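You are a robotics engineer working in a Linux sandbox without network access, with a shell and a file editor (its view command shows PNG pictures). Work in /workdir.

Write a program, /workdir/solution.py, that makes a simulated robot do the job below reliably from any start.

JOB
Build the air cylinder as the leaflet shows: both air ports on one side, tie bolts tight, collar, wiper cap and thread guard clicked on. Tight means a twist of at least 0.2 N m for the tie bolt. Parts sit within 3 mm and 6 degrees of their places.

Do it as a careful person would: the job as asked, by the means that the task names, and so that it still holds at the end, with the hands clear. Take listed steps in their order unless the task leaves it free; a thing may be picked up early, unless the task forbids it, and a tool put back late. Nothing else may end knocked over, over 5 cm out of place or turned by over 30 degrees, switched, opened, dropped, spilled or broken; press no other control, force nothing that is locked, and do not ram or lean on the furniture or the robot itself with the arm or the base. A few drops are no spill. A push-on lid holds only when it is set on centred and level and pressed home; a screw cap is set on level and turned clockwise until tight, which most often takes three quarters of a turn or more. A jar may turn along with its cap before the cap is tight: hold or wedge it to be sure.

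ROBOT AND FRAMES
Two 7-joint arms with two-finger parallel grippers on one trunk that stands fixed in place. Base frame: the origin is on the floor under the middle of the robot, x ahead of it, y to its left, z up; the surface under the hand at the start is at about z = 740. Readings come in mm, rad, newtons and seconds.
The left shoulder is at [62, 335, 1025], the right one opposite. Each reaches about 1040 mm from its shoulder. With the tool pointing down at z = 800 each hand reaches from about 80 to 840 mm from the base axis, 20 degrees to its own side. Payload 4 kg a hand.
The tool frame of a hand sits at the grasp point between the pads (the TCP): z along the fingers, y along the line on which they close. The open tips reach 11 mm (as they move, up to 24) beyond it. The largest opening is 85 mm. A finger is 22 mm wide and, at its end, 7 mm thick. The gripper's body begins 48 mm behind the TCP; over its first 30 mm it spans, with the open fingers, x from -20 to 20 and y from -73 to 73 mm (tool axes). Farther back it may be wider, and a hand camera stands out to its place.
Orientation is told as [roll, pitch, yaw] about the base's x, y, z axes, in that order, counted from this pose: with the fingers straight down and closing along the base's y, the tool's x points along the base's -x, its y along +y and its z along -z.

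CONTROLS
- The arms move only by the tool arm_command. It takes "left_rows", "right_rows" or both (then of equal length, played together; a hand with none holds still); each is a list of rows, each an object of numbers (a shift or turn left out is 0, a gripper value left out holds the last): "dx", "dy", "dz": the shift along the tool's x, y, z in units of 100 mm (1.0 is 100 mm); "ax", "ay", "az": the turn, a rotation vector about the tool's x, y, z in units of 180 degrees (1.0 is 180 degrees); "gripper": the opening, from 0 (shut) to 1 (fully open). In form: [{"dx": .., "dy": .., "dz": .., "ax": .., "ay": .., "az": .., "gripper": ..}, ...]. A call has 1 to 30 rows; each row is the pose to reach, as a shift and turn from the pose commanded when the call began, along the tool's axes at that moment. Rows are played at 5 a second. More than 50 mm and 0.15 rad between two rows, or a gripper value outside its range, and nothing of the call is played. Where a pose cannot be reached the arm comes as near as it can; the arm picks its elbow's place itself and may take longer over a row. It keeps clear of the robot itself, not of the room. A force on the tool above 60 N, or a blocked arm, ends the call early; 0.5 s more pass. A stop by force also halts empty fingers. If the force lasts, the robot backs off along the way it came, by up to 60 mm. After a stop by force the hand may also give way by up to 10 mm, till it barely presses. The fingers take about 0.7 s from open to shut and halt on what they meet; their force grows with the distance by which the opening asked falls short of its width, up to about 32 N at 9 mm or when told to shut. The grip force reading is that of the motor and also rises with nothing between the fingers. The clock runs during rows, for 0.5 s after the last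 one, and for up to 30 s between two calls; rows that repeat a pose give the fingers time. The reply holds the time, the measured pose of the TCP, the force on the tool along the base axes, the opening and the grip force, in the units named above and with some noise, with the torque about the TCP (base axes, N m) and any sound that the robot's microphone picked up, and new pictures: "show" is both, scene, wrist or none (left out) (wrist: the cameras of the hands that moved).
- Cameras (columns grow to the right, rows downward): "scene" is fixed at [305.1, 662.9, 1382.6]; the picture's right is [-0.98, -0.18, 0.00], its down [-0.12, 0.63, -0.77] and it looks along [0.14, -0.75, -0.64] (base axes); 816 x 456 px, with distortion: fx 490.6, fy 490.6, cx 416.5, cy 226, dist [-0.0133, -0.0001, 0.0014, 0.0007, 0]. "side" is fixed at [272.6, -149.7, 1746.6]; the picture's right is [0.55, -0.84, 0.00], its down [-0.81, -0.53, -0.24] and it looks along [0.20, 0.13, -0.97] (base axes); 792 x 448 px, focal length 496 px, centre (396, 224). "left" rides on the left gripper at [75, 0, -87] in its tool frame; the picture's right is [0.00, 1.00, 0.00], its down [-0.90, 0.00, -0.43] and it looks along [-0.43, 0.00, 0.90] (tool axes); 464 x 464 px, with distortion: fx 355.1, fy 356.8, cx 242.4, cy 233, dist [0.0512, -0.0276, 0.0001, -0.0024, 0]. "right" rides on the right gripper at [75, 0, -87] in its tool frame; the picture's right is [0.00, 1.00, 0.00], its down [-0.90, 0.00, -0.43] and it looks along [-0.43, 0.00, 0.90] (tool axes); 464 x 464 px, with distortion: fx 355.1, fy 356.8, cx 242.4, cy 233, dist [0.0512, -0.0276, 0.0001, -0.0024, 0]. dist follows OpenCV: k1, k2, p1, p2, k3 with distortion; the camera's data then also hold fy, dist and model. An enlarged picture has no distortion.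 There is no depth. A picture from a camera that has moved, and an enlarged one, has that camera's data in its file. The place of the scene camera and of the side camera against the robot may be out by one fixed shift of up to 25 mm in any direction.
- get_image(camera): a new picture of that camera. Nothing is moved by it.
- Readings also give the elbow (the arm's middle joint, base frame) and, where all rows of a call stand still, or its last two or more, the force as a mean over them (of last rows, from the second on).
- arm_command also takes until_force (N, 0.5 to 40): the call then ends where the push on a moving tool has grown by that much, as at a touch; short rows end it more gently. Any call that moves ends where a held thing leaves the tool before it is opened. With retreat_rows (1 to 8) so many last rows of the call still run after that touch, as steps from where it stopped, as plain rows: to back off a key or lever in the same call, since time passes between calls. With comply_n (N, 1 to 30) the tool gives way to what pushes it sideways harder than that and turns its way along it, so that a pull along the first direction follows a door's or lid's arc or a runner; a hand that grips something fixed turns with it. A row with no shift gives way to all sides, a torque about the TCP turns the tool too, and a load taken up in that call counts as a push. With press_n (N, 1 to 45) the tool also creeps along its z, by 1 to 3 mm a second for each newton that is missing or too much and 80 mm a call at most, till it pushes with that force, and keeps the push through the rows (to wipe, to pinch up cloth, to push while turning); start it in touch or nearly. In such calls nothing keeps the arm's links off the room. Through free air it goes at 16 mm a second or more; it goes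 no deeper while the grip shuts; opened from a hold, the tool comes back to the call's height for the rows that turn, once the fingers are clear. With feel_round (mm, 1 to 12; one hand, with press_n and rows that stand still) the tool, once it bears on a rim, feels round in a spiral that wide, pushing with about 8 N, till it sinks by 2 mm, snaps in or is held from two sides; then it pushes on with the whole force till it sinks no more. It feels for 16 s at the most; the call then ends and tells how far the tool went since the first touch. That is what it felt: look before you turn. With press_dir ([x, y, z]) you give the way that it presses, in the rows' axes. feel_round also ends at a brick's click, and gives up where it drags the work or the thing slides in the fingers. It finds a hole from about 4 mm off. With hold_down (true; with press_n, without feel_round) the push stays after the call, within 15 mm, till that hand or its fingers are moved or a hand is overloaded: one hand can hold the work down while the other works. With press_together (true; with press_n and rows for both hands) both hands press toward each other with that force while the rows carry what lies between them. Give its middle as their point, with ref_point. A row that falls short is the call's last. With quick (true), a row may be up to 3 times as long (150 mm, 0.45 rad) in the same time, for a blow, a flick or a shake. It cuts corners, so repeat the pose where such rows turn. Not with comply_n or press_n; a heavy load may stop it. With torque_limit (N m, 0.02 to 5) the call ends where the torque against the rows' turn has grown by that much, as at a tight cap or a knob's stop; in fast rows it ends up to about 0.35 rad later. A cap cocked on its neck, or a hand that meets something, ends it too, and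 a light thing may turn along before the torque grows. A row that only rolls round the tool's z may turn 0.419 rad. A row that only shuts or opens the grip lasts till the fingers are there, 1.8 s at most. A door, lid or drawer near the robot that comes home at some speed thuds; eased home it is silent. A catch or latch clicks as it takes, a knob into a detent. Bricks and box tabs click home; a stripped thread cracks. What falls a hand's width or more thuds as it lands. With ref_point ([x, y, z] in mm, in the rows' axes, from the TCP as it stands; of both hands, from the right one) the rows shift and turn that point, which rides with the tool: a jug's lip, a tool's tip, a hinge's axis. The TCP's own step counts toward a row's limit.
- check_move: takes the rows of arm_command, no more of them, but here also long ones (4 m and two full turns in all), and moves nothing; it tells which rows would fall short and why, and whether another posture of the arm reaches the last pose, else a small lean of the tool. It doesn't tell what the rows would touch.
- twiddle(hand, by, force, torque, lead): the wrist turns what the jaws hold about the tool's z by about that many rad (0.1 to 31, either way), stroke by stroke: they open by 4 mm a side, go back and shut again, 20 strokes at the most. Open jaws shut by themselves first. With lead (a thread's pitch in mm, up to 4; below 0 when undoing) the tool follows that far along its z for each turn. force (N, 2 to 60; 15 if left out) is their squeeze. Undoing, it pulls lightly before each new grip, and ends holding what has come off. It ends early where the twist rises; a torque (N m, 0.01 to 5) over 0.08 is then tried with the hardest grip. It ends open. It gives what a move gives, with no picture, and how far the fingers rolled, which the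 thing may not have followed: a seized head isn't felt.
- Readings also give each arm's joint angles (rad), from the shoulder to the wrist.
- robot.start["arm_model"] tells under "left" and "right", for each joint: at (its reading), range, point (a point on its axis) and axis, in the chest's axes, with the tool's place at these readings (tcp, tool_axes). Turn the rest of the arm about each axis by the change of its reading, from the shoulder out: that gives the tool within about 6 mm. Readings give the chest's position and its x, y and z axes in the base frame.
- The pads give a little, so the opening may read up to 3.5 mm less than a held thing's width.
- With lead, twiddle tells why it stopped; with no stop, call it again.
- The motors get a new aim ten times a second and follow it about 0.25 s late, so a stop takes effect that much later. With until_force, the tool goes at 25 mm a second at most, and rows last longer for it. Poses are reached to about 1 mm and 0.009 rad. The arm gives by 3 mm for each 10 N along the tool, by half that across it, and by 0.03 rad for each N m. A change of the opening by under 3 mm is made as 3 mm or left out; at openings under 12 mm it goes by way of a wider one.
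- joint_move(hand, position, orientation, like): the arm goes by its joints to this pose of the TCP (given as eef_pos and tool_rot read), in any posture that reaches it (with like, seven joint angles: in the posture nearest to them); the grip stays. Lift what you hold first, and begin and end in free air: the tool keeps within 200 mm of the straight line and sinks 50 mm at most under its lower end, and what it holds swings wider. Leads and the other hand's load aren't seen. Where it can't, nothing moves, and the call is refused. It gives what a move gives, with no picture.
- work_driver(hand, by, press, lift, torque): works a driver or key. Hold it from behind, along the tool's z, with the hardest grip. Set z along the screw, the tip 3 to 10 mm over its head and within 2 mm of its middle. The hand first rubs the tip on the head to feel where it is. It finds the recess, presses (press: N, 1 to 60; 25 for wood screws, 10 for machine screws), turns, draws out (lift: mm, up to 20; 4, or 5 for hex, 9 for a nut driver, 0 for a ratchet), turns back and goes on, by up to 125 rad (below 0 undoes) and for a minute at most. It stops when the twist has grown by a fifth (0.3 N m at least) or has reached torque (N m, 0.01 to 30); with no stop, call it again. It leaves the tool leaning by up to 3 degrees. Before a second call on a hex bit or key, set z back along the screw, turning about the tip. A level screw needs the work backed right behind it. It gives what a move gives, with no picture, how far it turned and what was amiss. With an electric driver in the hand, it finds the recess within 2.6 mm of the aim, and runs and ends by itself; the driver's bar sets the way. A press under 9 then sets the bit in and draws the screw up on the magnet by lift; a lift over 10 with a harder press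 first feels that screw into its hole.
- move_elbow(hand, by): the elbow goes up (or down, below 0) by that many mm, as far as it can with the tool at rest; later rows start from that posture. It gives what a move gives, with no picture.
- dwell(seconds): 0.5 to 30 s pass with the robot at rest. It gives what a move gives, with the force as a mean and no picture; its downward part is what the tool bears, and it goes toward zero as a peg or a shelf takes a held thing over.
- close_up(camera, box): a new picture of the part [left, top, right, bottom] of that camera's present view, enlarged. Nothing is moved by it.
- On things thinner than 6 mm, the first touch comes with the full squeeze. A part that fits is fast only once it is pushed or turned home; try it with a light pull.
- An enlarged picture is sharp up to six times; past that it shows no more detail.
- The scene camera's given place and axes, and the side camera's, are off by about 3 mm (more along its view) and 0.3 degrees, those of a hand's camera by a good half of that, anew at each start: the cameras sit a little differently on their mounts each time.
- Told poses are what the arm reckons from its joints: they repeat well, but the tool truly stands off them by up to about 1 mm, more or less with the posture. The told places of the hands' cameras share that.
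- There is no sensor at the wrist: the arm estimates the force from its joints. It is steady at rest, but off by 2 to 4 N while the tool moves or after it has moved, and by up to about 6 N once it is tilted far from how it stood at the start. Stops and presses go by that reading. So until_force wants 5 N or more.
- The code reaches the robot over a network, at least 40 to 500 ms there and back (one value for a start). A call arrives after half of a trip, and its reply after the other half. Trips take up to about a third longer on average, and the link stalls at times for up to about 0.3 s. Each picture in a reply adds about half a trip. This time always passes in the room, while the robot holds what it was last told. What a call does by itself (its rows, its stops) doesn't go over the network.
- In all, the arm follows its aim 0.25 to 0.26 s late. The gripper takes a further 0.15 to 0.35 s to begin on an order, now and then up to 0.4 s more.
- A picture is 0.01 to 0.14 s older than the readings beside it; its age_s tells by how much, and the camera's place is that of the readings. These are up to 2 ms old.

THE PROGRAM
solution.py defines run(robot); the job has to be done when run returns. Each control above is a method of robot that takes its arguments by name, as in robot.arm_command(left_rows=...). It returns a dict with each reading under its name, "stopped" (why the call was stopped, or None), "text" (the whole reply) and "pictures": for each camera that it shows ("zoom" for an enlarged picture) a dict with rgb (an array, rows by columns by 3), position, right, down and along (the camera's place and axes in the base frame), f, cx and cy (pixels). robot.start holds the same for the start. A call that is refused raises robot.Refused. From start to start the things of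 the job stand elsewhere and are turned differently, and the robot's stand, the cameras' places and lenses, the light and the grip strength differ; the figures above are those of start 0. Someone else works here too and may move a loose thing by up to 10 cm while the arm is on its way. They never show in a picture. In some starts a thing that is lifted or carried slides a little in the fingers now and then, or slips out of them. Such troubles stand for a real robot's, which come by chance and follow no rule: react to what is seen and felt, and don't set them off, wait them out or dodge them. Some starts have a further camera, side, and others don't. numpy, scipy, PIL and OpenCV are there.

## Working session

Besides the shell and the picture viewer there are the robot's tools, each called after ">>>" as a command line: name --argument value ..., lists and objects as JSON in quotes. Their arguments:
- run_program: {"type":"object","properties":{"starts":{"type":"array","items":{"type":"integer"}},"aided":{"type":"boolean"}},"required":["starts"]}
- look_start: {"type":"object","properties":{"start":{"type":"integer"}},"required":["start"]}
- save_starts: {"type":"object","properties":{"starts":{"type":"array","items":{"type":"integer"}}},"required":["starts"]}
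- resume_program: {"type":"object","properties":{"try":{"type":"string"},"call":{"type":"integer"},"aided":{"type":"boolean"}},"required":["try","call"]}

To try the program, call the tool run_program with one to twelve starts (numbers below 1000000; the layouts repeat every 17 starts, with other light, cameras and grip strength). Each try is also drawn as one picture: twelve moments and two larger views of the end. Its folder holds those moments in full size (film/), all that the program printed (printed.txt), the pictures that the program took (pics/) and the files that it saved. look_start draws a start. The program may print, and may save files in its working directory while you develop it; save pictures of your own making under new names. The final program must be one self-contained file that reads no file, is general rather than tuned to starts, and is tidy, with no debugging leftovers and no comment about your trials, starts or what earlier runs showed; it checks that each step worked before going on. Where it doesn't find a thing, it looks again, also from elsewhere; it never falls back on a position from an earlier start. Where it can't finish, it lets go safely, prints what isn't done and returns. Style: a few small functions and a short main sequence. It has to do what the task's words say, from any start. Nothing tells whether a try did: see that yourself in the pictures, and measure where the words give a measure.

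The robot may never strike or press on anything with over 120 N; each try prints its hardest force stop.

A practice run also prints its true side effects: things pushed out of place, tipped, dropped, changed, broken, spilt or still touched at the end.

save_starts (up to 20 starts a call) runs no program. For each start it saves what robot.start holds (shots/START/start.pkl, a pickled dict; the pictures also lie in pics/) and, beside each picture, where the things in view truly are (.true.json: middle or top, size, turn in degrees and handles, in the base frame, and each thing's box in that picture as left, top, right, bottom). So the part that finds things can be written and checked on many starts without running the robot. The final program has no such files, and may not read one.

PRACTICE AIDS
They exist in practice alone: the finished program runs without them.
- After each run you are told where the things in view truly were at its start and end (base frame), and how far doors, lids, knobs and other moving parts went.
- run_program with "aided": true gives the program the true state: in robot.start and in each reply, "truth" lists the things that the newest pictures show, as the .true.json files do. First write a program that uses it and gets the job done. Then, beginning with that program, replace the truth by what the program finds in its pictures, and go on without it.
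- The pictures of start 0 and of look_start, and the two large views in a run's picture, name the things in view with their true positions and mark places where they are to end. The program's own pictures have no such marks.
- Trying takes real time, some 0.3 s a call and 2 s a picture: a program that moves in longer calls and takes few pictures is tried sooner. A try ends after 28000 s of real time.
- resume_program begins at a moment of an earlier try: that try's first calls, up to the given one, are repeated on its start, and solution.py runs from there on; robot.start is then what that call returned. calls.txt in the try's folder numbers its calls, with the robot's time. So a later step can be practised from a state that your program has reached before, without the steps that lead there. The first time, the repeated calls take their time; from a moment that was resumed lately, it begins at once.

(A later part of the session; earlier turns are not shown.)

```bash
cd /workdir && sed -n 1500,1955p solution.py
```

```text
    mark, sightings, arm.correction = [0, 0, part.shape.face[2]], [], np.zeros(6)
    for cost, _, at, R in plan(part):
        if np.isfinite(cost):
            cell.travel(arm, at, R, OPEN)
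            seen, score, view = look(cell, arm, part, 9, (3, 3, 3, 0.003, 0.003, 0.05))
            if score < 0.2:
                raise Trouble(f'the {part.name} is not where it was')
            sightings.append((view.told, seen.point(mark)))
    if len(sightings) < 3:
        raise Trouble(f'the {part.name} cannot be seen from enough sides')
    arm.correction = least_squares(misses, np.r_[np.zeros(6), sightings[0][1]]).x[:6]


def measure_load(arm):
    """Measures how the held part sits in the fingers."""
    part = arm.held()
    soft = RECIPES[part.name].squeeze and not RECIPES[part.name].inside
    squash = arm.R @ np.diag([1, (arm.width / 2 + 0.4) / part.shape.radius if soft else 1, 1]) @ arm.R.T
    play = (1.5, 1, 1.5, 0, 0, 0) if part.gauge is KNOB else (1.5, 1, 1.5, 0.015, 0.05, 0.015)
    view = arm.zoom(part.showpiece(), 10)
    at, Q, score = view.fit(part.gauge, part.at, squash @ part.Q, 5, play, 4.5, arm.R)
    if score < 0.35:
        at, Q, score = view.fit(part.gauge, part.at, squash @ part.Q, 7, play, 13.5, arm.R)
    if not credible(view, Part(part.name, at, Q), score) and (RECIPES[part.name].squeeze or score < 0.25):
        raise Trouble(f'the {part.name} is not seen in the fingers')
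    arm.carry(Part(part.name, at, Rotation.from_matrix(np.linalg.solve(squash, Q)).as_matrix()))
    if part.gauge is KNOB:
        measure_tip(arm)


def find_tip(view, bolt):
    """The held bolt swung about its knob to where the view shows its tip, and the score."""
    knob = bolt.point([0, 0, GRIP_ON_KNOB])

    def swung(end):
        Q = turn(np.cross(bolt.Q[:, 2], unit(knob - end))) @ bolt.Q
        return knob - GRIP_ON_KNOB * Q[:, 2], Q

    at, Q = swung(view.search(bolt.shape, bolt.at, bolt.Q, 20, pivot=GRIP_ON_KNOB)[0])
    found = []
    for offset in (0, 16, -16):  # one end of the thread is easily taken for the other
        sight = at + offset * Q[:, 2] - view.eye
        guess = view.eye + sight * ((at - view.eye) @ Q[:, 2]) / (sight @ Q[:, 2])
        end, score = view.search(THREAD, *swung(guess), 7, GRIP_ON_KNOB)
        seen = Part(bolt.name, *swung(end))
        goes_on = view.search(STUB, seen.point([0, 0, -16]), seen.Q, 0)[1]
        found.append((score - max(goes_on, 0) / 2, seen))
    return max(found, key=lambda t: t[0])


def measure_tip(arm):
    """Measures where a held bolt points to. Its tip is seen against three backgrounds, lest their edges mislead."""
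    (home, R), layers = arm.aim, []
    for shift in sorted((45, -45, 80, -80), key=lambda y: arm.strain(home + y * R[:, 1], R) + abs(y) / 50)[:2] + [0]:
        arm.move(home + shift * R[:, 1])
        view = arm.zoom(arm.held().point([(0, 0, -10), (0, 0, 20)]), 22)
        layers.append(view.rgb)
    view.layers = layers
    score, bolt = find_tip(view, arm.held())
    if score < 0.2:
        raise Trouble('the tip of the bolt is not seen')
    arm.carry(bolt)


def lift_off(cell, arm, height):
    """Lifts the held part by a height, and takes it in from the table's edges meanwhile, as far as the way is clear."""
    (start, R), part, bench, shift = arm.aim, arm.held(), cell.bench, height * UP
    if bench.exposure(part.middle) > 0 and not bench.flush_with(part):
        hand, relief = cloud(arm.release, RECIPES[part.name].width), bench.relief()
        shifts = np.array(list(product(range(0, 140, 20), (0, 20, -20, 40, -40, 60, -60), [height])))
        ways = placed(np.vstack([hand[0], *arm.load.solids()]), np.linspace(start, start + shifts, 16, axis=1), R)
        costs = effort(arm, relief, start + shifts, np.array([R] * len(shifts)), hand, 0, arm.load)
        costs += bench.exposure(part.middle + shifts) / 25 + gap(shifts, 0) / 100
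        costs[1:][relief.crowding(ways[1:]).max(1) > 1] = np.inf
        shift = shifts[costs.argmin()]
    arm.move(start + shift, step=15)


def pick(cell, part, plan):
    """Looks at a part once more from close by, grips it and lifts it."""
    arm, recipe, lift = plan.arm, plan.recipe, clearing(part) * UP
    at, R = tool_pose(plan.grasp, part)
    arm.release = spread(part.name, recipe)
    cell.travel(arm, at + lift, R, arm.release)
    seen, score, view = look(cell, arm, part, 8 if part.upright else 4, (2, 2, 0.2, 0, 0, 0.05 * bool(part.shape.plate)))
    if not credible(view, seen, score) or part.name in SMALL and part.upright and score < 0.33:
        raise Trouble(f'the {part.name} is not where it was')
    part.at, part.Q = seen.at, seen.Q
    at, R = tool_pose(plan.grasp, part)
    into_bore = recipe.inside or recipe.wall
    outward = part.Q[:, 2] * np.sign(part.Q[2, 2]) if into_bore else UP
    arm.move(at + lift - 10 * UP, R)
    for depth in ([-14] if outward[2] < 0.99 else []) + [4 if recipe.inside else 0]:
        if arm.move(at - depth * outward, step=4, touch=6) and (arm.at - at) @ outward > 2.5:
            raise arm.mishap(f'the fingers do not get down round the {part.name}')
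    arm.grip(recipe.squeeze)
    if abs(arm.width - max(recipe.width, recipe.squeeze)) > 2.5 + 0.06 * recipe.width:
        arm.grip(arm.release)
        raise arm.mishap(f'the fingers missed the {part.name}')
    cell.bench.remove(part)
    arm.carry(part)
    arm.hold, arm.source = min(arm.width, recipe.width), (part, arm.at, arm.R)
    arm.move(at + 20 * UP, step=5)
    lift_off(cell, arm, clearing(part) - 20)


def lower(arm, height, slop):
    """Lowers the held part to a height, feeling for the hole if it meets a rim. Tells whether it got near enough."""
    for feel in (False,) if arm.load.name == 'tie bolt' else (False, False, True):
        if feel:
            arm.press(8, feel_round=4)
        arm.move(arm.aim[0] - max(arm.held().at[2] - height, 0) * UP, step=3, touch=6)
        if arm.held().at[2] < height + slop:
            return True
    return False


def put(cell, plan, goal, entry):
    """Lowers the held part from the height `entry` to the pose that `goal()` gives, and lets go of it."""
    arm, recipe, name = plan.arm, plan.recipe, plan.arm.load.name

    def pose(height):
        return tool_pose(arm.load, goal().raised(height - goal().at[2]), plan.spin)

    on_cylinder = cell.bench.flush_with(goal())
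    cell.travel(arm, *pose(entry + 12))
    for _ in range(3):
        if on_cylinder or goal().upright and name in LONG:
            measure_load(arm)
        if on_cylinder:
            locate_cylinder(cell, arm)
        aim = goal().at[2] + recipe.aim + plan.rise
        arm.move(*pose(max(entry, aim) + 5), step=15)
        if lower(arm, aim, recipe.slop + plan.rise / 2):
            break
        arm.rise(entry + 12 - arm.held().at[2])
    else:
        raise Trouble(f'the {name} does not go in')
    if recipe.clicks and not recipe.free:
        arm.press(CLICK)
    arm.let_go()


def set_aside(cell, part, plan, goal):
    """Carries a part to another place on the table."""
    pick(cell, part, plan)
    put(cell, replace(plan, recipe=replace(plan.recipe, aim=-3, slop=8 if goal.upright else 20)), lambda: goal, goal.at[2])
    cell.bench.add(goal if goal.upright else (examine(cell, goal.name, goal.middle)[1] or goal).like(goal))


def put_back(cell):
    """Returns whatever is held to where it was taken from, as it was gripped or else as it has been seen since."""
    for arm in cell.arms:
        if arm.load:
            part, *gripped = arm.source
            for at, R in (gripped, tool_pose(arm.load, part)):
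                cell.travel(arm, at + clearing(part) * UP, R)
                if lower(arm, part.at[2] - 3, 12):
                    break
            cell.bench.add(part)
            arm.let_go()


def set_down(cell):
    """Lowers whatever is still held onto what is below it."""
    for arm in cell.arms:
        if arm.load:
            arm.move(arm.at - (arm.held().at[2] - TABLE) * UP, step=5, touch=6)
            arm.let_go()


# ---------------------------------------------------------------- the job

# The steps of the leaflet: each part, and where it sits above the underside of the base.
STACK = (('barrel seal', 34), ('bumper ring', 40), ('piston rod', 24.5), ('piston seal', 53.7), ('guide ring', 63),
         ('magnet ring', 73), ('piston seal', 81), ('piston disc', 89.7), ('collar', 98), ('barrel', 38),
         ('stepped seal', 128), ('head', 131))
TOP = (('guide bush', 152), ('wiper cap', 169), ('thread guard', 185))
CROSSWISE = (0, 2, 1, 3)  # the corners of the head, in the order in which their bolts are worked on
BOLT_START = 30           # the height of a bolt's tip where its thread takes
RUN_DOWN = 33.5           # how far a bolt turns until it is about to bear on the head
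TIGHT = 0.32              # N m
ATTEMPTS = 10


def seat(bench, name, height, corner=None):
    """The pose that a part is to have on the cylinder."""
    anchor = bench.anchor()
    place = np.zeros(3) if corner is None else rz(corner * np.pi / 2) @ HOLE
    return Part(name, np.append(anchor.point(place)[:2], bench.base.at[2] + height), anchor.Q)


def seated(part, goal, tolerance=1):
    twist = abs(heading(part.Q @ goal.Q.T)) if part.shape.plate else 0
    return max(abs(part.at[2] - goal.at[2]) / 3, gap(part.at, goal.at) / 5, tilt(part.Q) / 0.08, twist / 0.022) < tolerance


def over_seat(view, home):
    """The pose at or above its seat in which the view shows a part best, and the score.

    A short part may hang askew, and a wide ring may also have slid off the axis and dipped into what is below.
    """
    def settle(guesses, reach):
        part = max((judge(view, guess, reach) for guess in guesses), key=lambda t: t[0])[1]
        at, Q, _ = view.fit(part.gauge, part.at, part.Q, 1, (0.4, 0.4, 2, 0.03, 0.03, 0.03))
        sunk = home.at[2] - at[2] + part.shape.radius * tilt(Q)
        score, part = judge(view, Part(home.name, at, Q), 0)
        return score * (sunk < 2.5 + slack or tilt(Q) < 0.08), part

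    slack = 12 if RECIPES[home.name].inside else 0
    found = [settle([home.raised(h) for h in np.arange(-9, 48, 1.5)], 0.7)]
    if found[0][0] < (0.4 if slack else 0.25) and home.shape.height < 20:
        askew = product(range(-6, 10, 3) if slack else range(0, 44, 3), range(0, slack + 1, 4), SPINS[::3], (0.15, 0.3))
        found.append(settle([Part(home.name, home.at + rz(a) @ [-off, 0, h + slope * home.shape.radius], rz(a) @ ry(slope))
                             for h, off, a, slope in askew], 2.5))
    return max(found, key=lambda t: t[0])


def mistaken(view, part, score, below):
    """Whether what is taken for a ring of the piston is rather the one below, which that ring would cover."""
    covers = RECIPES[part.name].free and abs(part.shape.radius - below.shape.radius) < 2
    return covers and part.at[2] < below.at[2] + below.shape.face[2] + 7 and judge(view, below, 1.5)[0] > score


def inspect(cell, goal):
    """Looks for a part on the cylinder, from a second side unless it is seen in the pose that `goal()` gives."""
    face, yaws, found = goal().shape.face[2] * UP, SPINS, [(0.3 if goal().gauge is KNOB else 0.18, None)]
    for _ in range(2):
        arm = view_cylinder(cell, cell.arms, goal().at + face + 10 * UP, yaws)
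        home = goal()
        view = arm.zoom(np.vstack([home.showpiece(), home.raised(45).showpiece()]), 6)
        score, part = over_seat(view.hide(cell.bench.in_front_of(None, (home.at + face)[2] + 2)), home)
        score *= not mistaken(view, part, score, cell.bench.built[-1])
        found.append((score * (1.3 if seated(part, home) else 1), part))
        if score > found[0][0] and seated(part, home):
            break
        yaws = yaws[np.cos(yaws - heading(arm.R @ DOWN)) < 0.4]
    return max(found, key=lambda t: t[0])[1]


def trace(cell, goal):
    """Looks for a part on the cylinder, and all the way up the rod if it is one that may jam there."""
    snug = 0 < goal().shape.profile[:, 0].min() < 9
    for lift in np.arange(0, cell.bench.summit() - goal().at[2], 50) if snug else [0]:
        part = inspect(cell, lambda: goal().raised(lift))
        if part:
            return part
    return None


def gather(arm, tips):
    """Closes the fingers round the barrel seal, with their tips kept at one point, which pushes it onto the axis."""
    start, R = arm.aim
    arm.move(tips - tip(OPEN) * R[:, 2], step=3, touch=6)
    for opening in range(OPEN - 4, 52, -4):
        arm.move(tips - tip(opening) * R[:, 2], opening=opening)
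    arm.grip(70)
    arm.move(start, step=8)


def press_home(cell, part, home, force):
    """Pushes a part down with the tips of the fingers, which straddle the rod; one of them meets its high side."""
    opening, top = 2 * part.shape.face[0] + 2.3, part.shape.height
    above, wide = part.at[2] - home.at[2] + 20, OPEN if part.name == 'barrel seal' else opening + 11
    hand, spins = cloud(wide, opening), np.array([rz(a) for a in SPINS])
    relief, options = cell.bench.relief(cell.bench.flush_with(part)), []
    for arm, lean in product(cell.arms, (0, 0.3, -0.3, 0.56, -0.56, 0.7, -0.7)):
        R = spins @ tool(0, lean)
        at = home.at + top * UP - R @ [11 * np.sign(lean), 0, tip(opening)]
        costs = effort(arm, relief, at, R, hand, above) + cell.change_over(arm) + 40 * abs(spins[..., 0] @ part.Q[:, 2])
        options.append((costs.min(), arm, at[costs.argmin()], R[costs.argmin()]))
    cost, arm, at, R = min(options, key=lambda t: t[0])
    if np.isfinite(cost):
        cell.travel(arm, at + above * UP, R, wide)
        if part.name == 'barrel seal':
            gather(arm, at + tip(opening) * R[:, 2] - (top - 1.5) * UP)
        arm.grip(opening)
        arm.move(at - 3 * UP, step=3, touch=6)
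        arm.press(force)
        arm.rise(15)
        arm.grip(opening + 11)


def best_plan(cell, parts, goal, entry):
    """The plan for that one of the parts which is best brought to the goal, and the part. A fallen one comes first."""
    options = [(plan_carry(cell, part, goal, entry, RECIPES[part.name]), part) for part in parts]
    return min(options, key=lambda t: t[0].cost + 12 * t[1].upright)


def fetch(cell, goal, astray=None):
    """Carries a loose part to the cylinder; by way of the table if it has fallen over, or if one arm can't.

    `astray` is a part that sits badly on the cylinder, and is to be set on anew.
    """
    bench, name, entry = cell.bench, goal().name, cell.bench.summit()
    if not astray and name in bench.missing():
        raise Trouble(f'a {name} is not found')
    seen = astray and astray.shape.colour is not METAL and examine(cell, name, astray.middle)[1]
    if seen and np.linalg.norm(seen.middle - astray.middle) < 12:
        astray = seen
    for detours_left in (3, 2, 1, 0):
        plan, part = best_plan(cell, [astray] if astray else [p for p in bench.loose if p.name == name], goal(), entry)
        bar = plan.cost + 8 if not part.upright and name != 'tie bolt' else plan.cost - 6
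        if astray and plan.cost < 8 or bar < 2 or not detours_left:
            break
        detour, spot = plan_aside(cell, part)
        if detour.cost + 12 * (not spot or not spot.upright) >= bar:
            break
        set_aside(cell, part, detour, spot)
        astray = None
    if plan.arm is None:
        if part.shape.reversible and tilt(part.Q) > 1.3:
            part.at, part.Q = part.reversed()
        raise Trouble(f'no arm can bring the {name} to the cylinder')
    if cell.witness is not plan.arm:
        view_cylinder(cell, [plan.arm], bench.anchor().point([0, 0, 40]))
    pick(cell, part, plan)
    put(cell, plan, goal, entry)


def reject(cell, part):
    """Takes a part off that sits in its place but does not click, and notes that it is upside down."""
    plan, spot = plan_aside(cell, part)
    if plan.arm is None:
        raise Trouble(f'no arm can take the {part.name} off')
    set_aside(cell, part, plan, spot)
    spot.at, spot.Q = spot.reversed()


def mount(cell, attempt, name, height, corner=None):
    """Sets one part in its place and checks that it sits there."""
    def goal():
        return seat(cell.bench, name, height, corner)

    def clicked():
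        return RECIPES[name].clicks and any('snap' in arm.sounds for arm in cell.arms)

    def home(part, tolerance=1):
        return seated(part, goal(), tolerance) and (clicked() or not RECIPES[name].clicks)

    part = trace(cell, goal) if attempt else None
    if not clicked() and (part is None or attempt % 2 == 0 and not home(part)):
        if attempt and part is None:
            retrieve(cell, name)
        if part and part.shape.reversible and seated(part, goal()):
            reject(cell, part)
            part = None
        fetch(cell, goal, part)
        part = inspect(cell, goal)
    if part and name != 'tie bolt' and not home(part, 0.55 if RECIPES[name].inside else 1):
        press_home(cell, part, goal(), min(CLICK + 3 * attempt, 40))
        part = inspect(cell, goal)
    if part is None:
        raise Trouble(f'the {name} is not seen on the cylinder')
    if not home(part):
        raise Trouble(f'the {name} is not home')
    cell.bench.built.append(Part(name, goal().at, rz(heading(part.Q))))
    for arm in cell.arms:
        arm.sounds = ''


def screw(cell, bolt, angle):
    """Turns a bolt clockwise by `angle`, or until it is tight. Returns how far it went and whether it is tight."""
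    grasp, spins = upright_grasp('tie bolt', 0, 151, 24.8), np.array([rz(a) for a in SPINS])
    at, R = tool_pose(grasp, bolt, spins)
    relief = cell.bench.relief([bolt] + cell.bench.flush_with(bolt))
    costs = np.array([effort(arm, relief, at, R, cloud(38, 24.6), 30) + cell.change_over(arm)
                      + arm.strain(at, rz(1.3) @ R) + arm.strain(at, rz(-1.3) @ R) for arm in cell.arms])
    i, k = np.unravel_index(costs.argmin(), costs.shape)
    arm = cell.arms[i]
    cell.travel(arm, at[k] + 30 * UP, R[k], 38)
    locate_cylinder(cell, arm)
    knob = tool_pose(grasp, bolt)[0]
    if arm.move(knob, step=4, touch=6) and arm.at[2] > knob[2] + 2.5:
        raise arm.mishap('the fingers do not get down round the knob')
    turned, stopped = 0, ''
    while angle - turned > 0.2 and not stopped:
        reply = cell.robot.twiddle(hand=arm.hand, by=float(min(angle - turned, 31)), force=25, torque=TIGHT, lead=1)
        turned, stopped = turned + reply['fingers rolled'], arm.read(reply)
        bolt.at = bolt.at - reply['fingers rolled'] / (2 * np.pi) * UP
    arm.rise(25)
    return turned, 'torque' in stopped


def tighten(cell, attempt):
    """Runs the bolts down, then goes round them crosswise until none of them gives any more."""
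    bolts = [part for part in cell.bench.built if part.name == 'tie bolt']
    for bolt in bolts:
        left = RUN_DOWN - (cell.bench.base.at[2] + BOLT_START - bolt.at[2]) * 2 * np.pi
        if left > 1:
            screw(cell, bolt, left)
    for _ in range(8):
        results = [screw(cell, bolt, 2.5) for bolt in bolts]
        if all(tight and turned < 1 for turned, tight in results):
            return
    raise Trouble('the bolts do not get tight')


def get_ready(cell, attempt):
    """Finds the parts, calibrates the cameras, and brings the base within reach of both arms if it is far off."""
    for arm in cell.arms:
        arm.read(cell.robot.move_elbow(hand=arm.hand, by=100))
    survey(cell, attempt)
    for name in cell.bench.missing() * bool(cell.bench.built):
        retrieve(cell, name)
    if cell.bench.missing():
        raise Trouble('not found: ' + ', '.join(cell.bench.missing()))
    for arm in cell.arms[::-1]:
        if not arm.correction.any():
            calibrate(cell, arm)
    base = cell.bench.base
    if remoteness(cell, base.at) > 80:
        plan, spot = plan_aside(cell, base)
        if plan.arm and remoteness(cell, spot.at) < remoteness(cell, base.at) - 50:
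            set_aside(cell, base, plan, spot)


def persist(cell, task, *args):
    """Carries out a task. After a trouble it empties the hand, looks the bench over, and tries again."""
    for attempt in range(ATTEMPTS):
        try:
            put_back(cell)
            if attempt and task is not get_ready:
                survey(cell, attempt - 1)
            return task(cell, attempt, *args)
        except cell.faults as fault:
            print(f'Trouble: {fault}')
    raise Trouble('it went wrong too often')


def leave(cell):
    """Lets go of whatever is held, and takes the hands clear."""
    for step in (put_back, set_down, Cell.park):
        try:
            step(cell)
        except cell.faults as fault:
            print(f'Trouble: {fault}')


def run(robot):
    cell = Cell(robot)
    steps = [('find the parts', get_ready)]
    steps += [(f'mount the {name}', mount, name, height) for name, height in STACK]
    steps += [(f'set in tie bolt {k + 1}', mount, 'tie bolt', BOLT_START, corner) for k, corner in enumerate(CROSSWISE)]
    steps += [('tighten the tie bolts', tighten)]
    steps += [(f'mount the {name}', mount, name, height) for name, height in TOP]
    try:
        while steps:
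            persist(cell, *steps[0][1:])
            steps.pop(0)
        print('The cylinder is assembled.')
    except Trouble:
        print('Not done: ' + '; '.join(step[0] for step in steps))
    finally:
        leave(cell)
```

>>> run_program --starts '[166,167,168,169,170,171,172,173,174,175,176,177]'

```text
start 166: the program ran to its end; ended at 2588 s after 802 calls; force stops 0; side effects: none; picture: runs/070_start166/film.png
truly, at the start (base frame, mm): cylinder base middle [529.0, 18.0, 762.0], turned -76.0 degrees; barrel seal middle [665.0, -40.0, 755.0], turned -90.0 degrees; bumper ring middle [557.0, -108.0, 744.0], turned 36.0 degrees; piston rod middle [823.0, -310.0, 828.0], turned 9.0 degrees; piston seal middle [406.0, 201.0, 744.0], turned -171.0 degrees; guide ring middle [461.0, -395.0, 745.0], turned 147.0 degrees; magnet ring middle [510.0, 197.0, 744.0], turned 31.0 degrees; piston seal middle [416.0, 47.0, 744.0], turned 139.0 degrees; piston disc middle [746.0, -235.0, 744.0], turned -107.0 degrees; cylinder barrel middle [490.0, 322.0, 788.0], turned 81.0 degrees; stepped seal middle [620.0, 305.0, 745.0], turned 109.0 degrees; cylinder head middle [568.0, -279.0, 759.0], turned 133.0 degrees; guide bush middle [595.0, 196.0, 753.0], turned -56.0 degrees; tie bolt middle [666.0, -111.0, 826.0], turned -90.0 degrees; tie bolt middle [666.0, -167.0, 826.0], turned -90.0 degrees; tie bolt middle [666.0, -223.0, 826.0], turned -90.0 degrees
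truly, at the end (base frame, mm): cylinder base middle [524.0, 16.0, 762.0], turned -77.0 degrees; barrel seal middle [532.0, 17.0, 776.0], turned -121.0 degrees; bumper ring middle [532.0, 18.0, 784.0], turned -84.0 degrees; piston rod middle [532.0, 17.0, 852.0], turned 90.0 degrees; piston seal middle [532.0, 18.0, 798.0], turned 13.0 degrees; guide ring middle [532.0, 18.0, 808.0], turned -19.0 degrees; magnet ring middle [532.0, 18.0, 817.0], turned -151.0 degrees; piston seal middle [532.0, 18.0, 825.0], turned 1.0 degrees; piston disc middle [532.0, 18.0, 834.0], turned -81.0 degrees; cylinder barrel middle [532.0, 18.0, 826.0], turned -99.0 degrees; stepped seal middle [532.0, 18.0, 872.0], turned 93.0 degrees; cylinder head middle [524.0, 15.0, 890.0], turned -77.0 degrees; guide bush middle [532.0, 17.0, 905.0], turned -164.0 degrees; tie bolt middle [554.0, 53.0, 844.0], turned -164.0 degrees; tie bolt middle [567.0, -5.0, 844.0], turned 111.0 degrees; tie bolt middle [496.0, 40.0, 844.0], turned 158.0 degrees
The cylinder is assembled.

start 167: the program ran to its end; ended at 2573 s after 788 calls; force stops 0; side effects: none; picture: runs/070_start167/film.png
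truly, at the start (base frame, mm): cylinder base middle [439.0, 55.0, 762.0], turned -91.0 degrees; barrel seal middle [565.0, -40.0, 755.0], turned -90.0 degrees; bumper ring middle [329.0, 21.0, 744.0], turned 67.0 degrees; piston rod middle [305.0, -250.0, 828.0], turned -81.0 degrees; piston seal middle [497.0, -89.0, 744.0], turned 93.0 degrees; guide ring middle [676.0, -219.0, 745.0], turned 137.0 degrees; magnet ring middle [468.0, 269.0, 744.0], turned -135.0 degrees; piston seal middle [540.0, 37.0, 744.0], turned 50.0 degrees; piston disc middle [416.0, -58.0, 744.0], turned 12.0 degrees; cylinder barrel middle [348.0, 254.0, 788.0], turned -74.0 degrees; stepped seal middle [571.0, 134.0, 745.0], turned -150.0 degrees; cylinder head middle [433.0, -257.0, 759.0], turned -83.0 degrees; guide bush middle [299.0, 131.0, 753.0], turned -132.0 degrees; tie bolt middle [566.0, -111.0, 826.0], turned -90.0 degrees; tie bolt middle [566.0, -167.0, 826.0], turned -90.0 degrees; tie bolt middle [566.0, -223.0, 826.0], turned -90.0 degrees
truly, at the end (base frame, mm): cylinder base middle [439.0, 55.0, 762.0], turned -90.0 degrees; barrel seal middle [448.0, 55.0, 776.0], turned -135.0 degrees; bumper ring middle [448.0, 55.0, 784.0], turned 84.0 degrees; piston rod middle [448.0, 55.0, 852.0], turned -172.0 degrees; piston seal middle [448.0, 55.0, 798.0], turned -148.0 degrees; guide ring middle [448.0, 55.0, 808.0], turned 152.0 degrees; magnet ring middle [448.0, 54.0, 817.0], turned 3.0 degrees; piston seal middle [447.0, 55.0, 825.0], turned 17.0 degrees; piston disc middle [447.0, 55.0, 834.0], turned 81.0 degrees; cylinder barrel middle [448.0, 55.0, 826.0], turned -27.0 degrees; stepped seal middle [448.0, 55.0, 873.0], turned -165.0 degrees; cylinder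 head middle [440.0, 54.0, 890.0], turned -91.0 degrees; guide bush middle [448.0, 55.0, 905.0], turned 17.0 degrees; tie bolt middle [418.0, 85.0, 844.0], turned -90.0 degrees; tie bolt middle [477.0, 25.0, 844.0], turned -79.0 degrees; tie bolt middle [478.0, 85.0, 844.0], turned -150.0 degrees
The cylinder is assembled.

start 168: the program ran to its end; ended at 3039 s after 1028 calls; force stops 0; side effects: none; picture: runs/070_start168/film.png
truly, at the start (base frame, mm): cylinder base middle [551.0, 29.0, 762.0], turned -90.0 degrees; barrel seal middle [715.0, -90.0, 755.0], turned -90.0 degrees; bumper ring middle [505.0, 153.0, 744.0], turned 32.0 degrees; piston rod middle [495.0, -227.0, 828.0], turned -156.0 degrees; piston seal middle [616.0, -88.0, 744.0], turned 160.0 degrees; guide ring middle [468.0, -379.0, 745.0], turned 161.0 degrees; magnet ring middle [657.0, 100.0, 744.0], turned -80.0 degrees; piston seal middle [644.0, 16.0, 744.0], turned 105.0 degrees; piston disc middle [724.0, 17.0, 744.0], turned 5.0 degrees; cylinder barrel middle [556.0, 233.0, 788.0], turned -12.0 degrees; stepped seal middle [422.0, 178.0, 745.0], turned -37.0 degrees; cylinder head middle [584.0, -333.0, 759.0], turned -100.0 degrees; guide bush middle [656.0, 161.0, 753.0], turned -60.0 degrees; tie bolt middle [716.0, -161.0, 826.0], turned -90.0 degrees; tie bolt middle [716.0, -217.0, 826.0], turned -90.0 degrees; tie bolt middle [716.0, -273.0, 826.0], turned -90.0 degrees
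truly, at the end (base frame, mm): cylinder base middle [551.0, 30.0, 762.0], turned -90.0 degrees; barrel seal middle [560.0, 29.0, 776.0], turned -136.0 degrees; bumper ring middle [560.0, 30.0, 784.0], turned 4.0 degrees; piston rod middle [560.0, 30.0, 852.0], turned -86.0 degrees; piston seal middle [560.0, 29.0, 798.0], turned -175.0 degrees; magnet ring middle [559.0, 29.0, 817.0], turned -94.0 degrees; piston seal middle [560.0, 29.0, 825.0], turned -163.0 degrees; piston disc middle [560.0, 30.0, 834.0], turned 37.0 degrees; cylinder barrel middle [560.0, 29.0, 826.0], turned 79.0 degrees; stepped seal middle [560.0, 29.0, 873.0], turned -143.0 degrees; cylinder head middle [552.0, 29.0, 890.0], turned -90.0 degrees; guide bush middle [560.0, 30.0, 905.0], turned 15.0 degrees; tie bolt middle [589.0, 60.0, 844.0], turned -40.0 degrees; tie bolt middle [529.0, 0.0, 844.0], turned -171.0 degrees; tie bolt middle [589.0, 0.0, 844.0], turned -121.0 degrees; tie bolt middle [529.0, 60.0, 844.0], turned -130.0 degrees
Trouble: the piston rod slipped out of the fingers
Trouble: the piston seal slipped out of the fingers
Trouble: the piston seal slipped out of the fingers
The cylinder is assembled.

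start 169: the program ran to its end; ended at 2583 s after 834 calls; force stops 0; side effects: none; picture: runs/070_start169/film.png
truly, at the start (base frame, mm): cylinder base middle [557.0, -6.0, 762.0], turned 179.0 degrees; barrel seal middle [665.0, -90.0, 755.0], turned -90.0 degrees; bumper ring middle [710.0, 132.0, 744.0], turned -137.0 degrees; piston rod middle [810.0, -404.0, 756.0], turned 81.0 degrees; piston seal middle [539.0, 122.0, 744.0], turned -74.0 degrees; guide ring middle [545.0, -179.0, 745.0], turned 94.0 degrees; magnet ring middle [635.0, 116.0, 744.0], turned -174.0 degrees; piston seal middle [445.0, -102.0, 744.0], turned -143.0 degrees; piston disc middle [406.0, -313.0, 744.0], turned 63.0 degrees; cylinder barrel middle [699.0, 29.0, 788.0], turned -76.0 degrees; stepped seal middle [447.0, 124.0, 745.0], turned 79.0 degrees; cylinder head middle [523.0, -320.0, 759.0], turned -115.0 degrees; guide bush middle [376.0, -8.0, 753.0], turned 178.0 degrees; tie bolt middle [666.0, -161.0, 826.0], turned -90.0 degrees; tie bolt middle [666.0, -217.0, 826.0], turned -90.0 degrees; tie bolt middle [666.0, -273.0, 826.0], turned -90.0 degrees
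truly, at the end (base frame, mm): cylinder base middle [558.0, -6.0, 762.0], turned 179.0 degrees; barrel seal middle [558.0, -14.0, 776.0], turned 134.0 degrees; bumper ring middle [558.0, -14.0, 784.0], turned 86.0 degrees; piston rod middle [558.0, -14.0, 852.0], turned -135.0 degrees; piston seal middle [558.0, -15.0, 798.0], turned -91.0 degrees; guide ring middle [558.0, -15.0, 808.0], turned 108.0 degrees; magnet ring middle [558.0, -15.0, 817.0], turned 155.0 degrees; piston seal middle [558.0, -15.0, 825.0], turned 172.0 degrees; piston disc middle [558.0, -15.0, 834.0], turned -26.0 degrees; cylinder barrel middle [558.0, -15.0, 826.0], turned -136.0 degrees; stepped seal middle [558.0, -15.0, 872.0], turned -147.0 degrees; cylinder head middle [558.0, -7.0, 890.0], turned 179.0 degrees; guide bush middle [558.0, -14.0, 905.0], turned 43.0 degrees; tie bolt middle [587.0, -45.0, 844.0], turned -177.0 degrees; tie bolt middle [529.0, 17.0, 844.0], turned 106.0 degrees; tie bolt middle [527.0, -43.0, 844.0], turned -58.0 degrees
The cylinder is assembled.

start 170: the program ran to its end; ended at 2635 s after 854 calls; force stops 0; side effects: none; picture: runs/070_start170/film.png
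truly, at the start (base frame, mm): cylinder base middle [439.0, 129.0, 762.0], turned -89.0 degrees; barrel seal middle [565.0, -40.0, 755.0], turned -90.0 degrees; bumper ring middle [342.0, 76.0, 744.0], turned -72.0 degrees; piston rod middle [309.0, -172.0, 828.0], turned -171.0 degrees; piston seal middle [372.0, -254.0, 744.0], turned -135.0 degrees; guide ring middle [477.0, -140.0, 745.0], turned -15.0 degrees; magnet ring middle [317.0, 264.0, 744.0], turned 68.0 degrees; piston seal middle [393.0, -172.0, 744.0], turned 82.0 degrees; piston disc middle [365.0, -69.0, 744.0], turned -164.0 degrees; cylinder barrel middle [508.0, 306.0, 788.0], turned 102.0 degrees; stepped seal middle [560.0, 150.0, 745.0], turned 162.0 degrees; cylinder head middle [414.0, -362.0, 759.0], turned 96.0 degrees; guide bush middle [652.0, -257.0, 753.0], turned 63.0 degrees; tie bolt middle [566.0, -111.0, 826.0], turned -90.0 degrees; tie bolt middle [566.0, -167.0, 826.0], turned -90.0 degrees; tie bolt middle [566.0, -223.0, 826.0], turned -90.0 degrees
truly, at the end (base frame, mm): cylinder base middle [440.0, 130.0, 762.0], turned -89.0 degrees; barrel seal middle [448.0, 129.0, 776.0], turned 76.0 degrees; bumper ring middle [448.0, 130.0, 784.0], turned -74.0 degrees; piston rod middle [448.0, 130.0, 852.0], turned -37.0 degrees; piston seal middle [448.0, 130.0, 798.0], turned 92.0 degrees; guide ring middle [448.0, 130.0, 808.0], turned 168.0 degrees; magnet ring middle [449.0, 130.0, 817.0], turned -140.0 degrees; piston seal middle [448.0, 130.0, 825.0], turned -51.0 degrees; piston disc middle [448.0, 130.0, 834.0], turned 109.0 degrees; cylinder barrel middle [449.0, 130.0, 826.0], turned -13.0 degrees; stepped seal middle [449.0, 129.0, 872.0], turned -78.0 degrees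; cylinder head middle [441.0, 129.0, 890.0], turned -90.0 degrees; guide bush middle [449.0, 129.0, 905.0], turned -104.0 degrees; tie bolt middle [478.0, 160.0, 844.0], turned -9.0 degrees; tie bolt middle [478.0, 100.0, 844.0], turned -142.0 degrees; tie bolt middle [418.0, 99.0, 844.0], turned 179.0 degrees
Trouble: the piston seal is not where it was
The cylinder is assembled.

start 171: the program ran to its end; ended at 2480 s after 791 calls; force stops 0; side effects: none; picture: runs/070_start171/film.png
truly, at the start (base frame, mm): cylinder base middle [443.0, 56.0, 762.0], turned -93.0 degrees; barrel seal middle [565.0, -40.0, 755.0], turned -90.0 degrees; bumper ring middle [445.0, 288.0, 744.0], turned -57.0 degrees; piston rod middle [734.0, -277.0, 828.0], turned 149.0 degrees; piston seal middle [304.0, -208.0, 744.0], turned -150.0 degrees; guide ring middle [454.0, -122.0, 745.0], turned -133.0 degrees; magnet ring middle [427.0, 171.0, 744.0], turned 165.0 degrees; piston seal middle [316.0, -46.0, 744.0], turned 158.0 degrees; piston disc middle [347.0, 59.0, 744.0], turned -172.0 degrees; cylinder barrel middle [588.0, 57.0, 788.0], turned -100.0 degrees; stepped seal middle [585.0, 156.0, 745.0], turned -107.0 degrees; cylinder head middle [421.0, -221.0, 759.0], turned -81.0 degrees; guide bush middle [489.0, -336.0, 753.0], turned -67.0 degrees; tie bolt middle [566.0, -111.0, 826.0], turned -90.0 degrees; tie bolt middle [566.0, -167.0, 826.0], turned -90.0 degrees; tie bolt middle [566.0, -223.0, 826.0], turned -90.0 degrees
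truly, at the end (base frame, mm): cylinder base middle [443.0, 57.0, 762.0], turned -92.0 degrees; barrel seal middle [451.0, 57.0, 776.0], turned -106.0 degrees; piston rod middle [451.0, 56.0, 852.0], turned -170.0 degrees; piston seal middle [451.0, 56.0, 798.0], turned 26.0 degrees; guide ring middle [451.0, 56.0, 808.0], turned -1.0 degrees; magnet ring middle [451.0, 56.0, 817.0], turned 162.0 degrees; piston seal middle [451.0, 56.0, 825.0], turned 109.0 degrees; piston disc middle [451.0, 56.0, 834.0], turned 15.0 degrees; cylinder barrel middle [451.0, 56.0, 826.0], turned -102.0 degrees; stepped seal middle [451.0, 56.0, 872.0], turned -154.0 degrees; cylinder head middle [443.0, 56.0, 890.0], turned -92.0 degrees; guide bush middle [451.0, 56.0, 905.0], turned -69.0 degrees; tie bolt middle [422.0, 87.0, 844.0], turned -104.0 degrees; tie bolt middle [482.0, 85.0, 844.0], turned -165.0 degrees; tie bolt middle [480.0, 25.0, 844.0], turned -117.0 degrees; tie bolt middle [420.0, 27.0, 844.0], turned -161.0 degrees
The cylinder is assembled.

start 172: the program ran to its end; ended at 2809 s after 913 calls; force stops 0; side effects: none; picture: runs/070_start172/film.png
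truly, at the start (base frame, mm): cylinder base middle [531.0, 83.0, 762.0], turned -109.0 degrees; barrel seal middle [665.0, -40.0, 755.0], turned -90.0 degrees; bumper ring middle [424.0, 78.0, 744.0], turned -5.0 degrees; piston rod middle [862.0, -194.0, 828.0], turned -151.0 degrees; piston seal middle [414.0, 154.0, 744.0], turned 84.0 degrees; guide ring middle [428.0, -404.0, 745.0], turned -128.0 degrees; magnet ring middle [645.0, 109.0, 744.0], turned 115.0 degrees; piston seal middle [507.0, -51.0, 744.0], turned -41.0 degrees; piston disc middle [500.0, -147.0, 744.0], turned -54.0 degrees; cylinder barrel middle [631.0, 280.0, 788.0], turned 140.0 degrees; stepped seal middle [459.0, 284.0, 745.0], turned -76.0 degrees; cylinder head middle [509.0, -296.0, 759.0], turned -4.0 degrees; guide bush middle [726.0, -103.0, 753.0], turned 1.0 degrees; tie bolt middle [666.0, -111.0, 826.0], turned -90.0 degrees; tie bolt middle [666.0, -167.0, 826.0], turned -90.0 degrees; tie bolt middle [666.0, -223.0, 826.0], turned -90.0 degrees
truly, at the end (base frame, mm): cylinder base middle [533.0, 83.0, 762.0], turned -109.0 degrees; barrel seal middle [540.0, 81.0, 776.0], turned -155.0 degrees; bumper ring middle [540.0, 80.0, 784.0], turned 18.0 degrees; piston rod middle [541.0, 81.0, 852.0], turned -35.0 degrees; piston seal middle [541.0, 81.0, 825.0], turned -71.0 degrees; guide ring middle [541.0, 81.0, 808.0], turned 63.0 degrees; magnet ring middle [541.0, 81.0, 817.0], turned -84.0 degrees; piston seal middle [541.0, 81.0, 798.0], turned -37.0 degrees; piston disc middle [541.0, 81.0, 834.0], turned 81.0 degrees; cylinder barrel middle [541.0, 81.0, 826.0], turned -135.0 degrees; stepped seal middle [541.0, 81.0, 873.0], turned -156.0 degrees; cylinder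 head middle [533.0, 83.0, 890.0], turned -109.0 degrees; guide bush middle [541.0, 80.0, 905.0], turned 57.0 degrees; tie bolt middle [578.0, 99.0, 844.0], turned -25.0 degrees; tie bolt middle [559.0, 43.0, 844.0], turned -129.0 degrees; tie bolt middle [522.0, 119.0, 844.0], turned -98.0 degrees
Trouble: the piston seal slipped out of the fingers
Trouble: the magnet ring slipped out of the fingers
Trouble: the tie bolt slipped out of the fingers
The cylinder is assembled.

start 173: the program ran to its end; ended at 2742 s after 862 calls; force stops 0; side effects: none; picture: runs/070_start173/film.png
truly, at the start (base frame, mm): cylinder base middle [509.0, 16.0, 762.0], turned -95.0 degrees; barrel seal middle [665.0, -140.0, 755.0], turned -90.0 degrees; bumper ring middle [592.0, 229.0, 744.0], turned 113.0 degrees; piston rod middle [497.0, -223.0, 828.0], turned -165.0 degrees; piston seal middle [465.0, -128.0, 744.0], turned -31.0 degrees; guide ring middle [515.0, -511.0, 745.0], turned -19.0 degrees; magnet ring middle [478.0, 186.0, 744.0], turned -40.0 degrees; piston seal middle [451.0, -416.0, 744.0], turned 68.0 degrees; piston disc middle [715.0, -45.0, 744.0], turned 91.0 degrees; cylinder barrel middle [403.0, 89.0, 788.0], turned 1.0 degrees; stepped seal middle [621.0, 69.0, 745.0], turned -179.0 degrees; cylinder head middle [801.0, -452.0, 759.0], turned -57.0 degrees; guide bush middle [604.0, -171.0, 753.0], turned -90.0 degrees; tie bolt middle [666.0, -211.0, 826.0], turned -90.0 degrees; tie bolt middle [666.0, -267.0, 826.0], turned -90.0 degrees; tie bolt middle [666.0, -323.0, 826.0], turned -90.0 degrees
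truly, at the end (base frame, mm): cylinder base middle [511.0, 15.0, 762.0], turned -95.0 degrees; barrel seal middle [519.0, 15.0, 776.0], turned -139.0 degrees; bumper ring middle [520.0, 15.0, 784.0], turned 30.0 degrees; piston rod middle [520.0, 14.0, 852.0], turned -139.0 degrees; piston seal middle [520.0, 14.0, 825.0], turned -37.0 degrees; guide ring middle [520.0, 14.0, 808.0], turned -177.0 degrees; magnet ring middle [520.0, 15.0, 817.0], turned -71.0 degrees; piston seal middle [520.0, 14.0, 798.0], turned -87.0 degrees; piston disc middle [520.0, 15.0, 834.0], turned 58.0 degrees; cylinder barrel middle [520.0, 14.0, 826.0], turned -48.0 degrees; stepped seal middle [520.0, 14.0, 872.0], turned -154.0 degrees; cylinder head middle [512.0, 15.0, 890.0], turned -95.0 degrees; guide bush middle [520.0, 14.0, 905.0], turned -65.0 degrees; tie bolt middle [487.0, -13.0, 844.0], turned -171.0 degrees; tie bolt middle [547.0, -18.0, 844.0], turned -122.0 degrees; tie bolt middle [492.0, 47.0, 844.0], turned -165.0 degrees
Trouble: the collar slipped out of the fingers
The cylinder is assembled.

start 174: the program ran to its end; ended at 2642 s after 824 calls; force stops 0; side effects: none; picture: runs/070_start174/film.png
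truly, at the start (base frame, mm): cylinder base middle [511.0, 95.0, 762.0], turned -87.0 degrees; barrel seal middle [565.0, -40.0, 755.0], turned -90.0 degrees; bumper ring middle [408.0, 100.0, 744.0], turned 74.0 degrees; piston rod middle [652.0, -382.0, 828.0], turned -77.0 degrees; piston seal middle [443.0, -246.0, 744.0], turned -174.0 degrees; guide ring middle [708.0, -248.0, 745.0], turned -53.0 degrees; magnet ring middle [384.0, 309.0, 744.0], turned -19.0 degrees; piston seal middle [360.0, -102.0, 744.0], turned 129.0 degrees; piston disc middle [619.0, -42.0, 744.0], turned -139.0 degrees; cylinder barrel middle [455.0, -39.0, 788.0], turned 113.0 degrees; stepped seal middle [489.0, 235.0, 745.0], turned -136.0 degrees; cylinder head middle [337.0, -360.0, 759.0], turned -37.0 degrees; guide bush middle [388.0, -179.0, 753.0], turned -98.0 degrees; tie bolt middle [566.0, -111.0, 826.0], turned -90.0 degrees; tie bolt middle [566.0, -167.0, 826.0], turned -90.0 degrees; tie bolt middle [566.0, -223.0, 826.0], turned -90.0 degrees
truly, at the end (base frame, mm): cylinder base middle [511.0, 95.0, 762.0], turned -87.0 degrees; barrel seal middle [518.0, 96.0, 776.0], turned -147.0 degrees; bumper ring middle [519.0, 96.0, 784.0], turned 90.0 degrees; piston rod middle [519.0, 96.0, 852.0], turned -30.0 degrees; piston seal middle [519.0, 95.0, 825.0], turned -7.0 degrees; guide ring middle [519.0, 95.0, 808.0], turned 129.0 degrees; magnet ring middle [519.0, 95.0, 817.0], turned 133.0 degrees; piston seal middle [519.0, 95.0, 798.0], turned -93.0 degrees; piston disc middle [519.0, 95.0, 834.0], turned -129.0 degrees; cylinder barrel middle [519.0, 95.0, 826.0], turned -123.0 degrees; stepped seal middle [519.0, 95.0, 872.0], turned -149.0 degrees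; cylinder head middle [511.0, 95.0, 890.0], turned -87.0 degrees; guide bush middle [519.0, 95.0, 905.0], turned -5.0 degrees; tie bolt middle [547.0, 127.0, 844.0], turned -18.0 degrees; tie bolt middle [550.0, 67.0, 844.0], turned -147.0 degrees; tie bolt middle [490.0, 64.0, 844.0], turned -171.0 degrees
Trouble: the tie bolt slipped out of the fingers
The cylinder is assembled.

start 175: the program ran to its end; ended at 4068 s after 1229 calls; force stops 0; side effects: none; picture: runs/070_start175/film.png
truly, at the start (base frame, mm): cylinder base middle [597.0, 66.0, 762.0], turned -64.0 degrees; barrel seal middle [715.0, -90.0, 755.0], turned -90.0 degrees; bumper ring middle [537.0, 331.0, 744.0], turned -171.0 degrees; piston rod middle [591.0, -359.0, 828.0], turned -151.0 degrees; piston seal middle [483.0, -33.0, 744.0], turned -8.0 degrees; guide ring middle [766.0, -68.0, 745.0], turned 139.0 degrees; magnet ring middle [460.0, 156.0, 744.0], turned -128.0 degrees; piston seal middle [595.0, -69.0, 744.0], turned 47.0 degrees; piston disc middle [529.0, -212.0, 744.0], turned -19.0 degrees; cylinder barrel middle [758.0, 49.0, 788.0], turned -148.0 degrees; stepped seal middle [594.0, 224.0, 745.0], turned 74.0 degrees; cylinder head middle [850.0, -350.0, 759.0], turned -144.0 degrees; guide bush middle [533.0, -151.0, 753.0], turned -175.0 degrees; tie bolt middle [716.0, -161.0, 826.0], turned -90.0 degrees; tie bolt middle [716.0, -217.0, 826.0], turned -90.0 degrees; tie bolt middle [716.0, -273.0, 826.0], turned -90.0 degrees
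truly, at the end (base frame, mm): cylinder base middle [597.0, 67.0, 762.0], turned -64.0 degrees; barrel seal middle [605.0, 70.0, 776.0], turned -64.0 degrees; bumper ring middle [605.0, 70.0, 784.0], turned 126.0 degrees; piston rod middle [605.0, 70.0, 852.0], turned -124.0 degrees; piston seal middle [605.0, 70.0, 825.0], turned -40.0 degrees; guide ring middle [606.0, 71.0, 808.0], turned -122.0 degrees; magnet ring middle [605.0, 70.0, 817.0], turned -130.0 degrees; piston seal middle [605.0, 71.0, 798.0], turned 44.0 degrees; piston disc middle [605.0, 70.0, 834.0], turned 65.0 degrees; cylinder barrel middle [606.0, 71.0, 826.0], turned -61.0 degrees; stepped seal middle [605.0, 71.0, 872.0], turned 11.0 degrees; cylinder head middle [598.0, 67.0, 890.0], turned -64.0 degrees; guide bush middle [605.0, 71.0, 905.0], turned -105.0 degrees; tie bolt middle [619.0, 110.0, 844.0], turned -124.0 degrees; tie bolt middle [645.0, 56.0, 844.0], turned 124.0 degrees; tie bolt middle [565.0, 84.0, 844.0], turned -94.0 degrees
Trouble: the collar slipped out of the fingers
Trouble: the collar is not where it was
Trouble: the collar is not home
Trouble: the collar is not home
The cylinder is assembled.

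start 176: the program ran to its end; ended at 2642 s after 893 calls; force stops 0; side effects: none; picture: runs/070_start176/film.png
truly, at the start (base frame, mm): cylinder base middle [616.0, -235.0, 762.0], turned -60.0 degrees; barrel seal middle [715.0, -40.0, 755.0], turned -90.0 degrees; bumper ring middle [491.0, 211.0, 744.0], turned -171.0 degrees; piston rod middle [697.0, -440.0, 812.0], turned 86.0 degrees; piston seal middle [474.0, 279.0, 744.0], turned -176.0 degrees; guide ring middle [827.0, -166.0, 745.0], turned 28.0 degrees; magnet ring middle [560.0, 293.0, 744.0], turned 78.0 degrees; piston seal middle [453.0, -362.0, 744.0], turned 173.0 degrees; piston disc middle [745.0, 93.0, 744.0], turned -77.0 degrees; cylinder barrel middle [739.0, 298.0, 788.0], turned -8.0 degrees; stepped seal middle [624.0, -3.0, 745.0], turned -37.0 degrees; cylinder head middle [461.0, -18.0, 759.0], turned -176.0 degrees; guide bush middle [750.0, 202.0, 753.0], turned 72.0 degrees; tie bolt middle [716.0, -111.0, 826.0], turned -90.0 degrees; tie bolt middle [716.0, -167.0, 826.0], turned -90.0 degrees; tie bolt middle [716.0, -223.0, 826.0], turned -90.0 degrees
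truly, at the end (base frame, mm): cylinder base middle [528.0, 83.0, 762.0], turned -60.0 degrees; barrel seal middle [535.0, 87.0, 776.0], turned -105.0 degrees; bumper ring middle [535.0, 87.0, 784.0], turned -80.0 degrees; piston rod middle [535.0, 87.0, 852.0], turned -72.0 degrees; piston seal middle [536.0, 87.0, 825.0], turned -12.0 degrees; guide ring middle [536.0, 87.0, 808.0], turned 57.0 degrees; magnet ring middle [535.0, 88.0, 817.0], turned 108.0 degrees; piston seal middle [535.0, 87.0, 798.0], turned 22.0 degrees; piston disc middle [535.0, 87.0, 834.0], turned -34.0 degrees; cylinder barrel middle [536.0, 87.0, 826.0], turned 19.0 degrees; stepped seal middle [536.0, 87.0, 873.0], turned 8.0 degrees; cylinder head middle [528.0, 83.0, 890.0], turned -60.0 degrees; guide bush middle [535.0, 87.0, 905.0], turned 27.0 degrees; tie bolt middle [576.0, 76.0, 844.0], turned 135.0 degrees; tie bolt middle [494.0, 98.0, 844.0], turned -120.0 degrees; tie bolt middle [546.0, 128.0, 844.0], turned -98.0 degrees
Trouble: the tie bolt slipped out of the fingers
The cylinder is assembled.

start 177: the program ran to its end; ended at 2561 s after 800 calls; force stops 0; side effects: none; picture: runs/070_start177/film.png
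truly, at the start (base frame, mm): cylinder base middle [623.0, -25.0, 762.0], turned 171.0 degrees; barrel seal middle [715.0, -140.0, 755.0], turned -90.0 degrees; bumper ring middle [465.0, -129.0, 744.0], turned 85.0 degrees; piston rod middle [492.0, -518.0, 828.0], turned 138.0 degrees; piston seal middle [505.0, 38.0, 744.0], turned 45.0 degrees; guide ring middle [574.0, -188.0, 745.0], turned 134.0 degrees; magnet ring middle [649.0, 181.0, 744.0], turned -76.0 degrees; piston seal middle [661.0, -139.0, 744.0], turned -95.0 degrees; piston disc middle [515.0, 125.0, 744.0], turned -92.0 degrees; cylinder barrel middle [750.0, 185.0, 788.0], turned 44.0 degrees; stepped seal middle [640.0, 95.0, 745.0], turned 109.0 degrees; cylinder head middle [630.0, -445.0, 759.0], turned -70.0 degrees; guide bush middle [623.0, -315.0, 753.0], turned 179.0 degrees; tie bolt middle [716.0, -211.0, 826.0], turned -90.0 degrees; tie bolt middle [716.0, -267.0, 826.0], turned -90.0 degrees; tie bolt middle [716.0, -323.0, 826.0], turned -90.0 degrees
truly, at the end (base frame, mm): cylinder base middle [556.0, -52.0, 762.0], turned 170.0 degrees; barrel seal middle [554.0, -60.0, 776.0], turned 49.0 degrees; bumper ring middle [555.0, -60.0, 784.0], turned -44.0 degrees; piston rod middle [555.0, -60.0, 852.0], turned -157.0 degrees; piston seal middle [555.0, -60.0, 798.0], turned 50.0 degrees; guide ring middle [555.0, -60.0, 808.0], turned 138.0 degrees; magnet ring middle [555.0, -60.0, 817.0], turned 138.0 degrees; piston seal middle [555.0, -60.0, 825.0], turned 163.0 degrees; piston disc middle [555.0, -60.0, 834.0], turned -13.0 degrees; cylinder barrel middle [555.0, -60.0, 826.0], turned -13.0 degrees; stepped seal middle [554.0, -60.0, 873.0], turned 143.0 degrees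; cylinder head middle [556.0, -52.0, 890.0], turned 170.0 degrees; guide bush middle [555.0, -60.0, 905.0], turned -70.0 degrees; tie bolt middle [590.0, -35.0, 844.0], turned -110.0 degrees; tie bolt middle [520.0, -84.0, 844.0], turned 179.0 degrees; tie bolt middle [531.0, -25.0, 844.0], turned -119.0 degrees
The cylinder is assembled.
```

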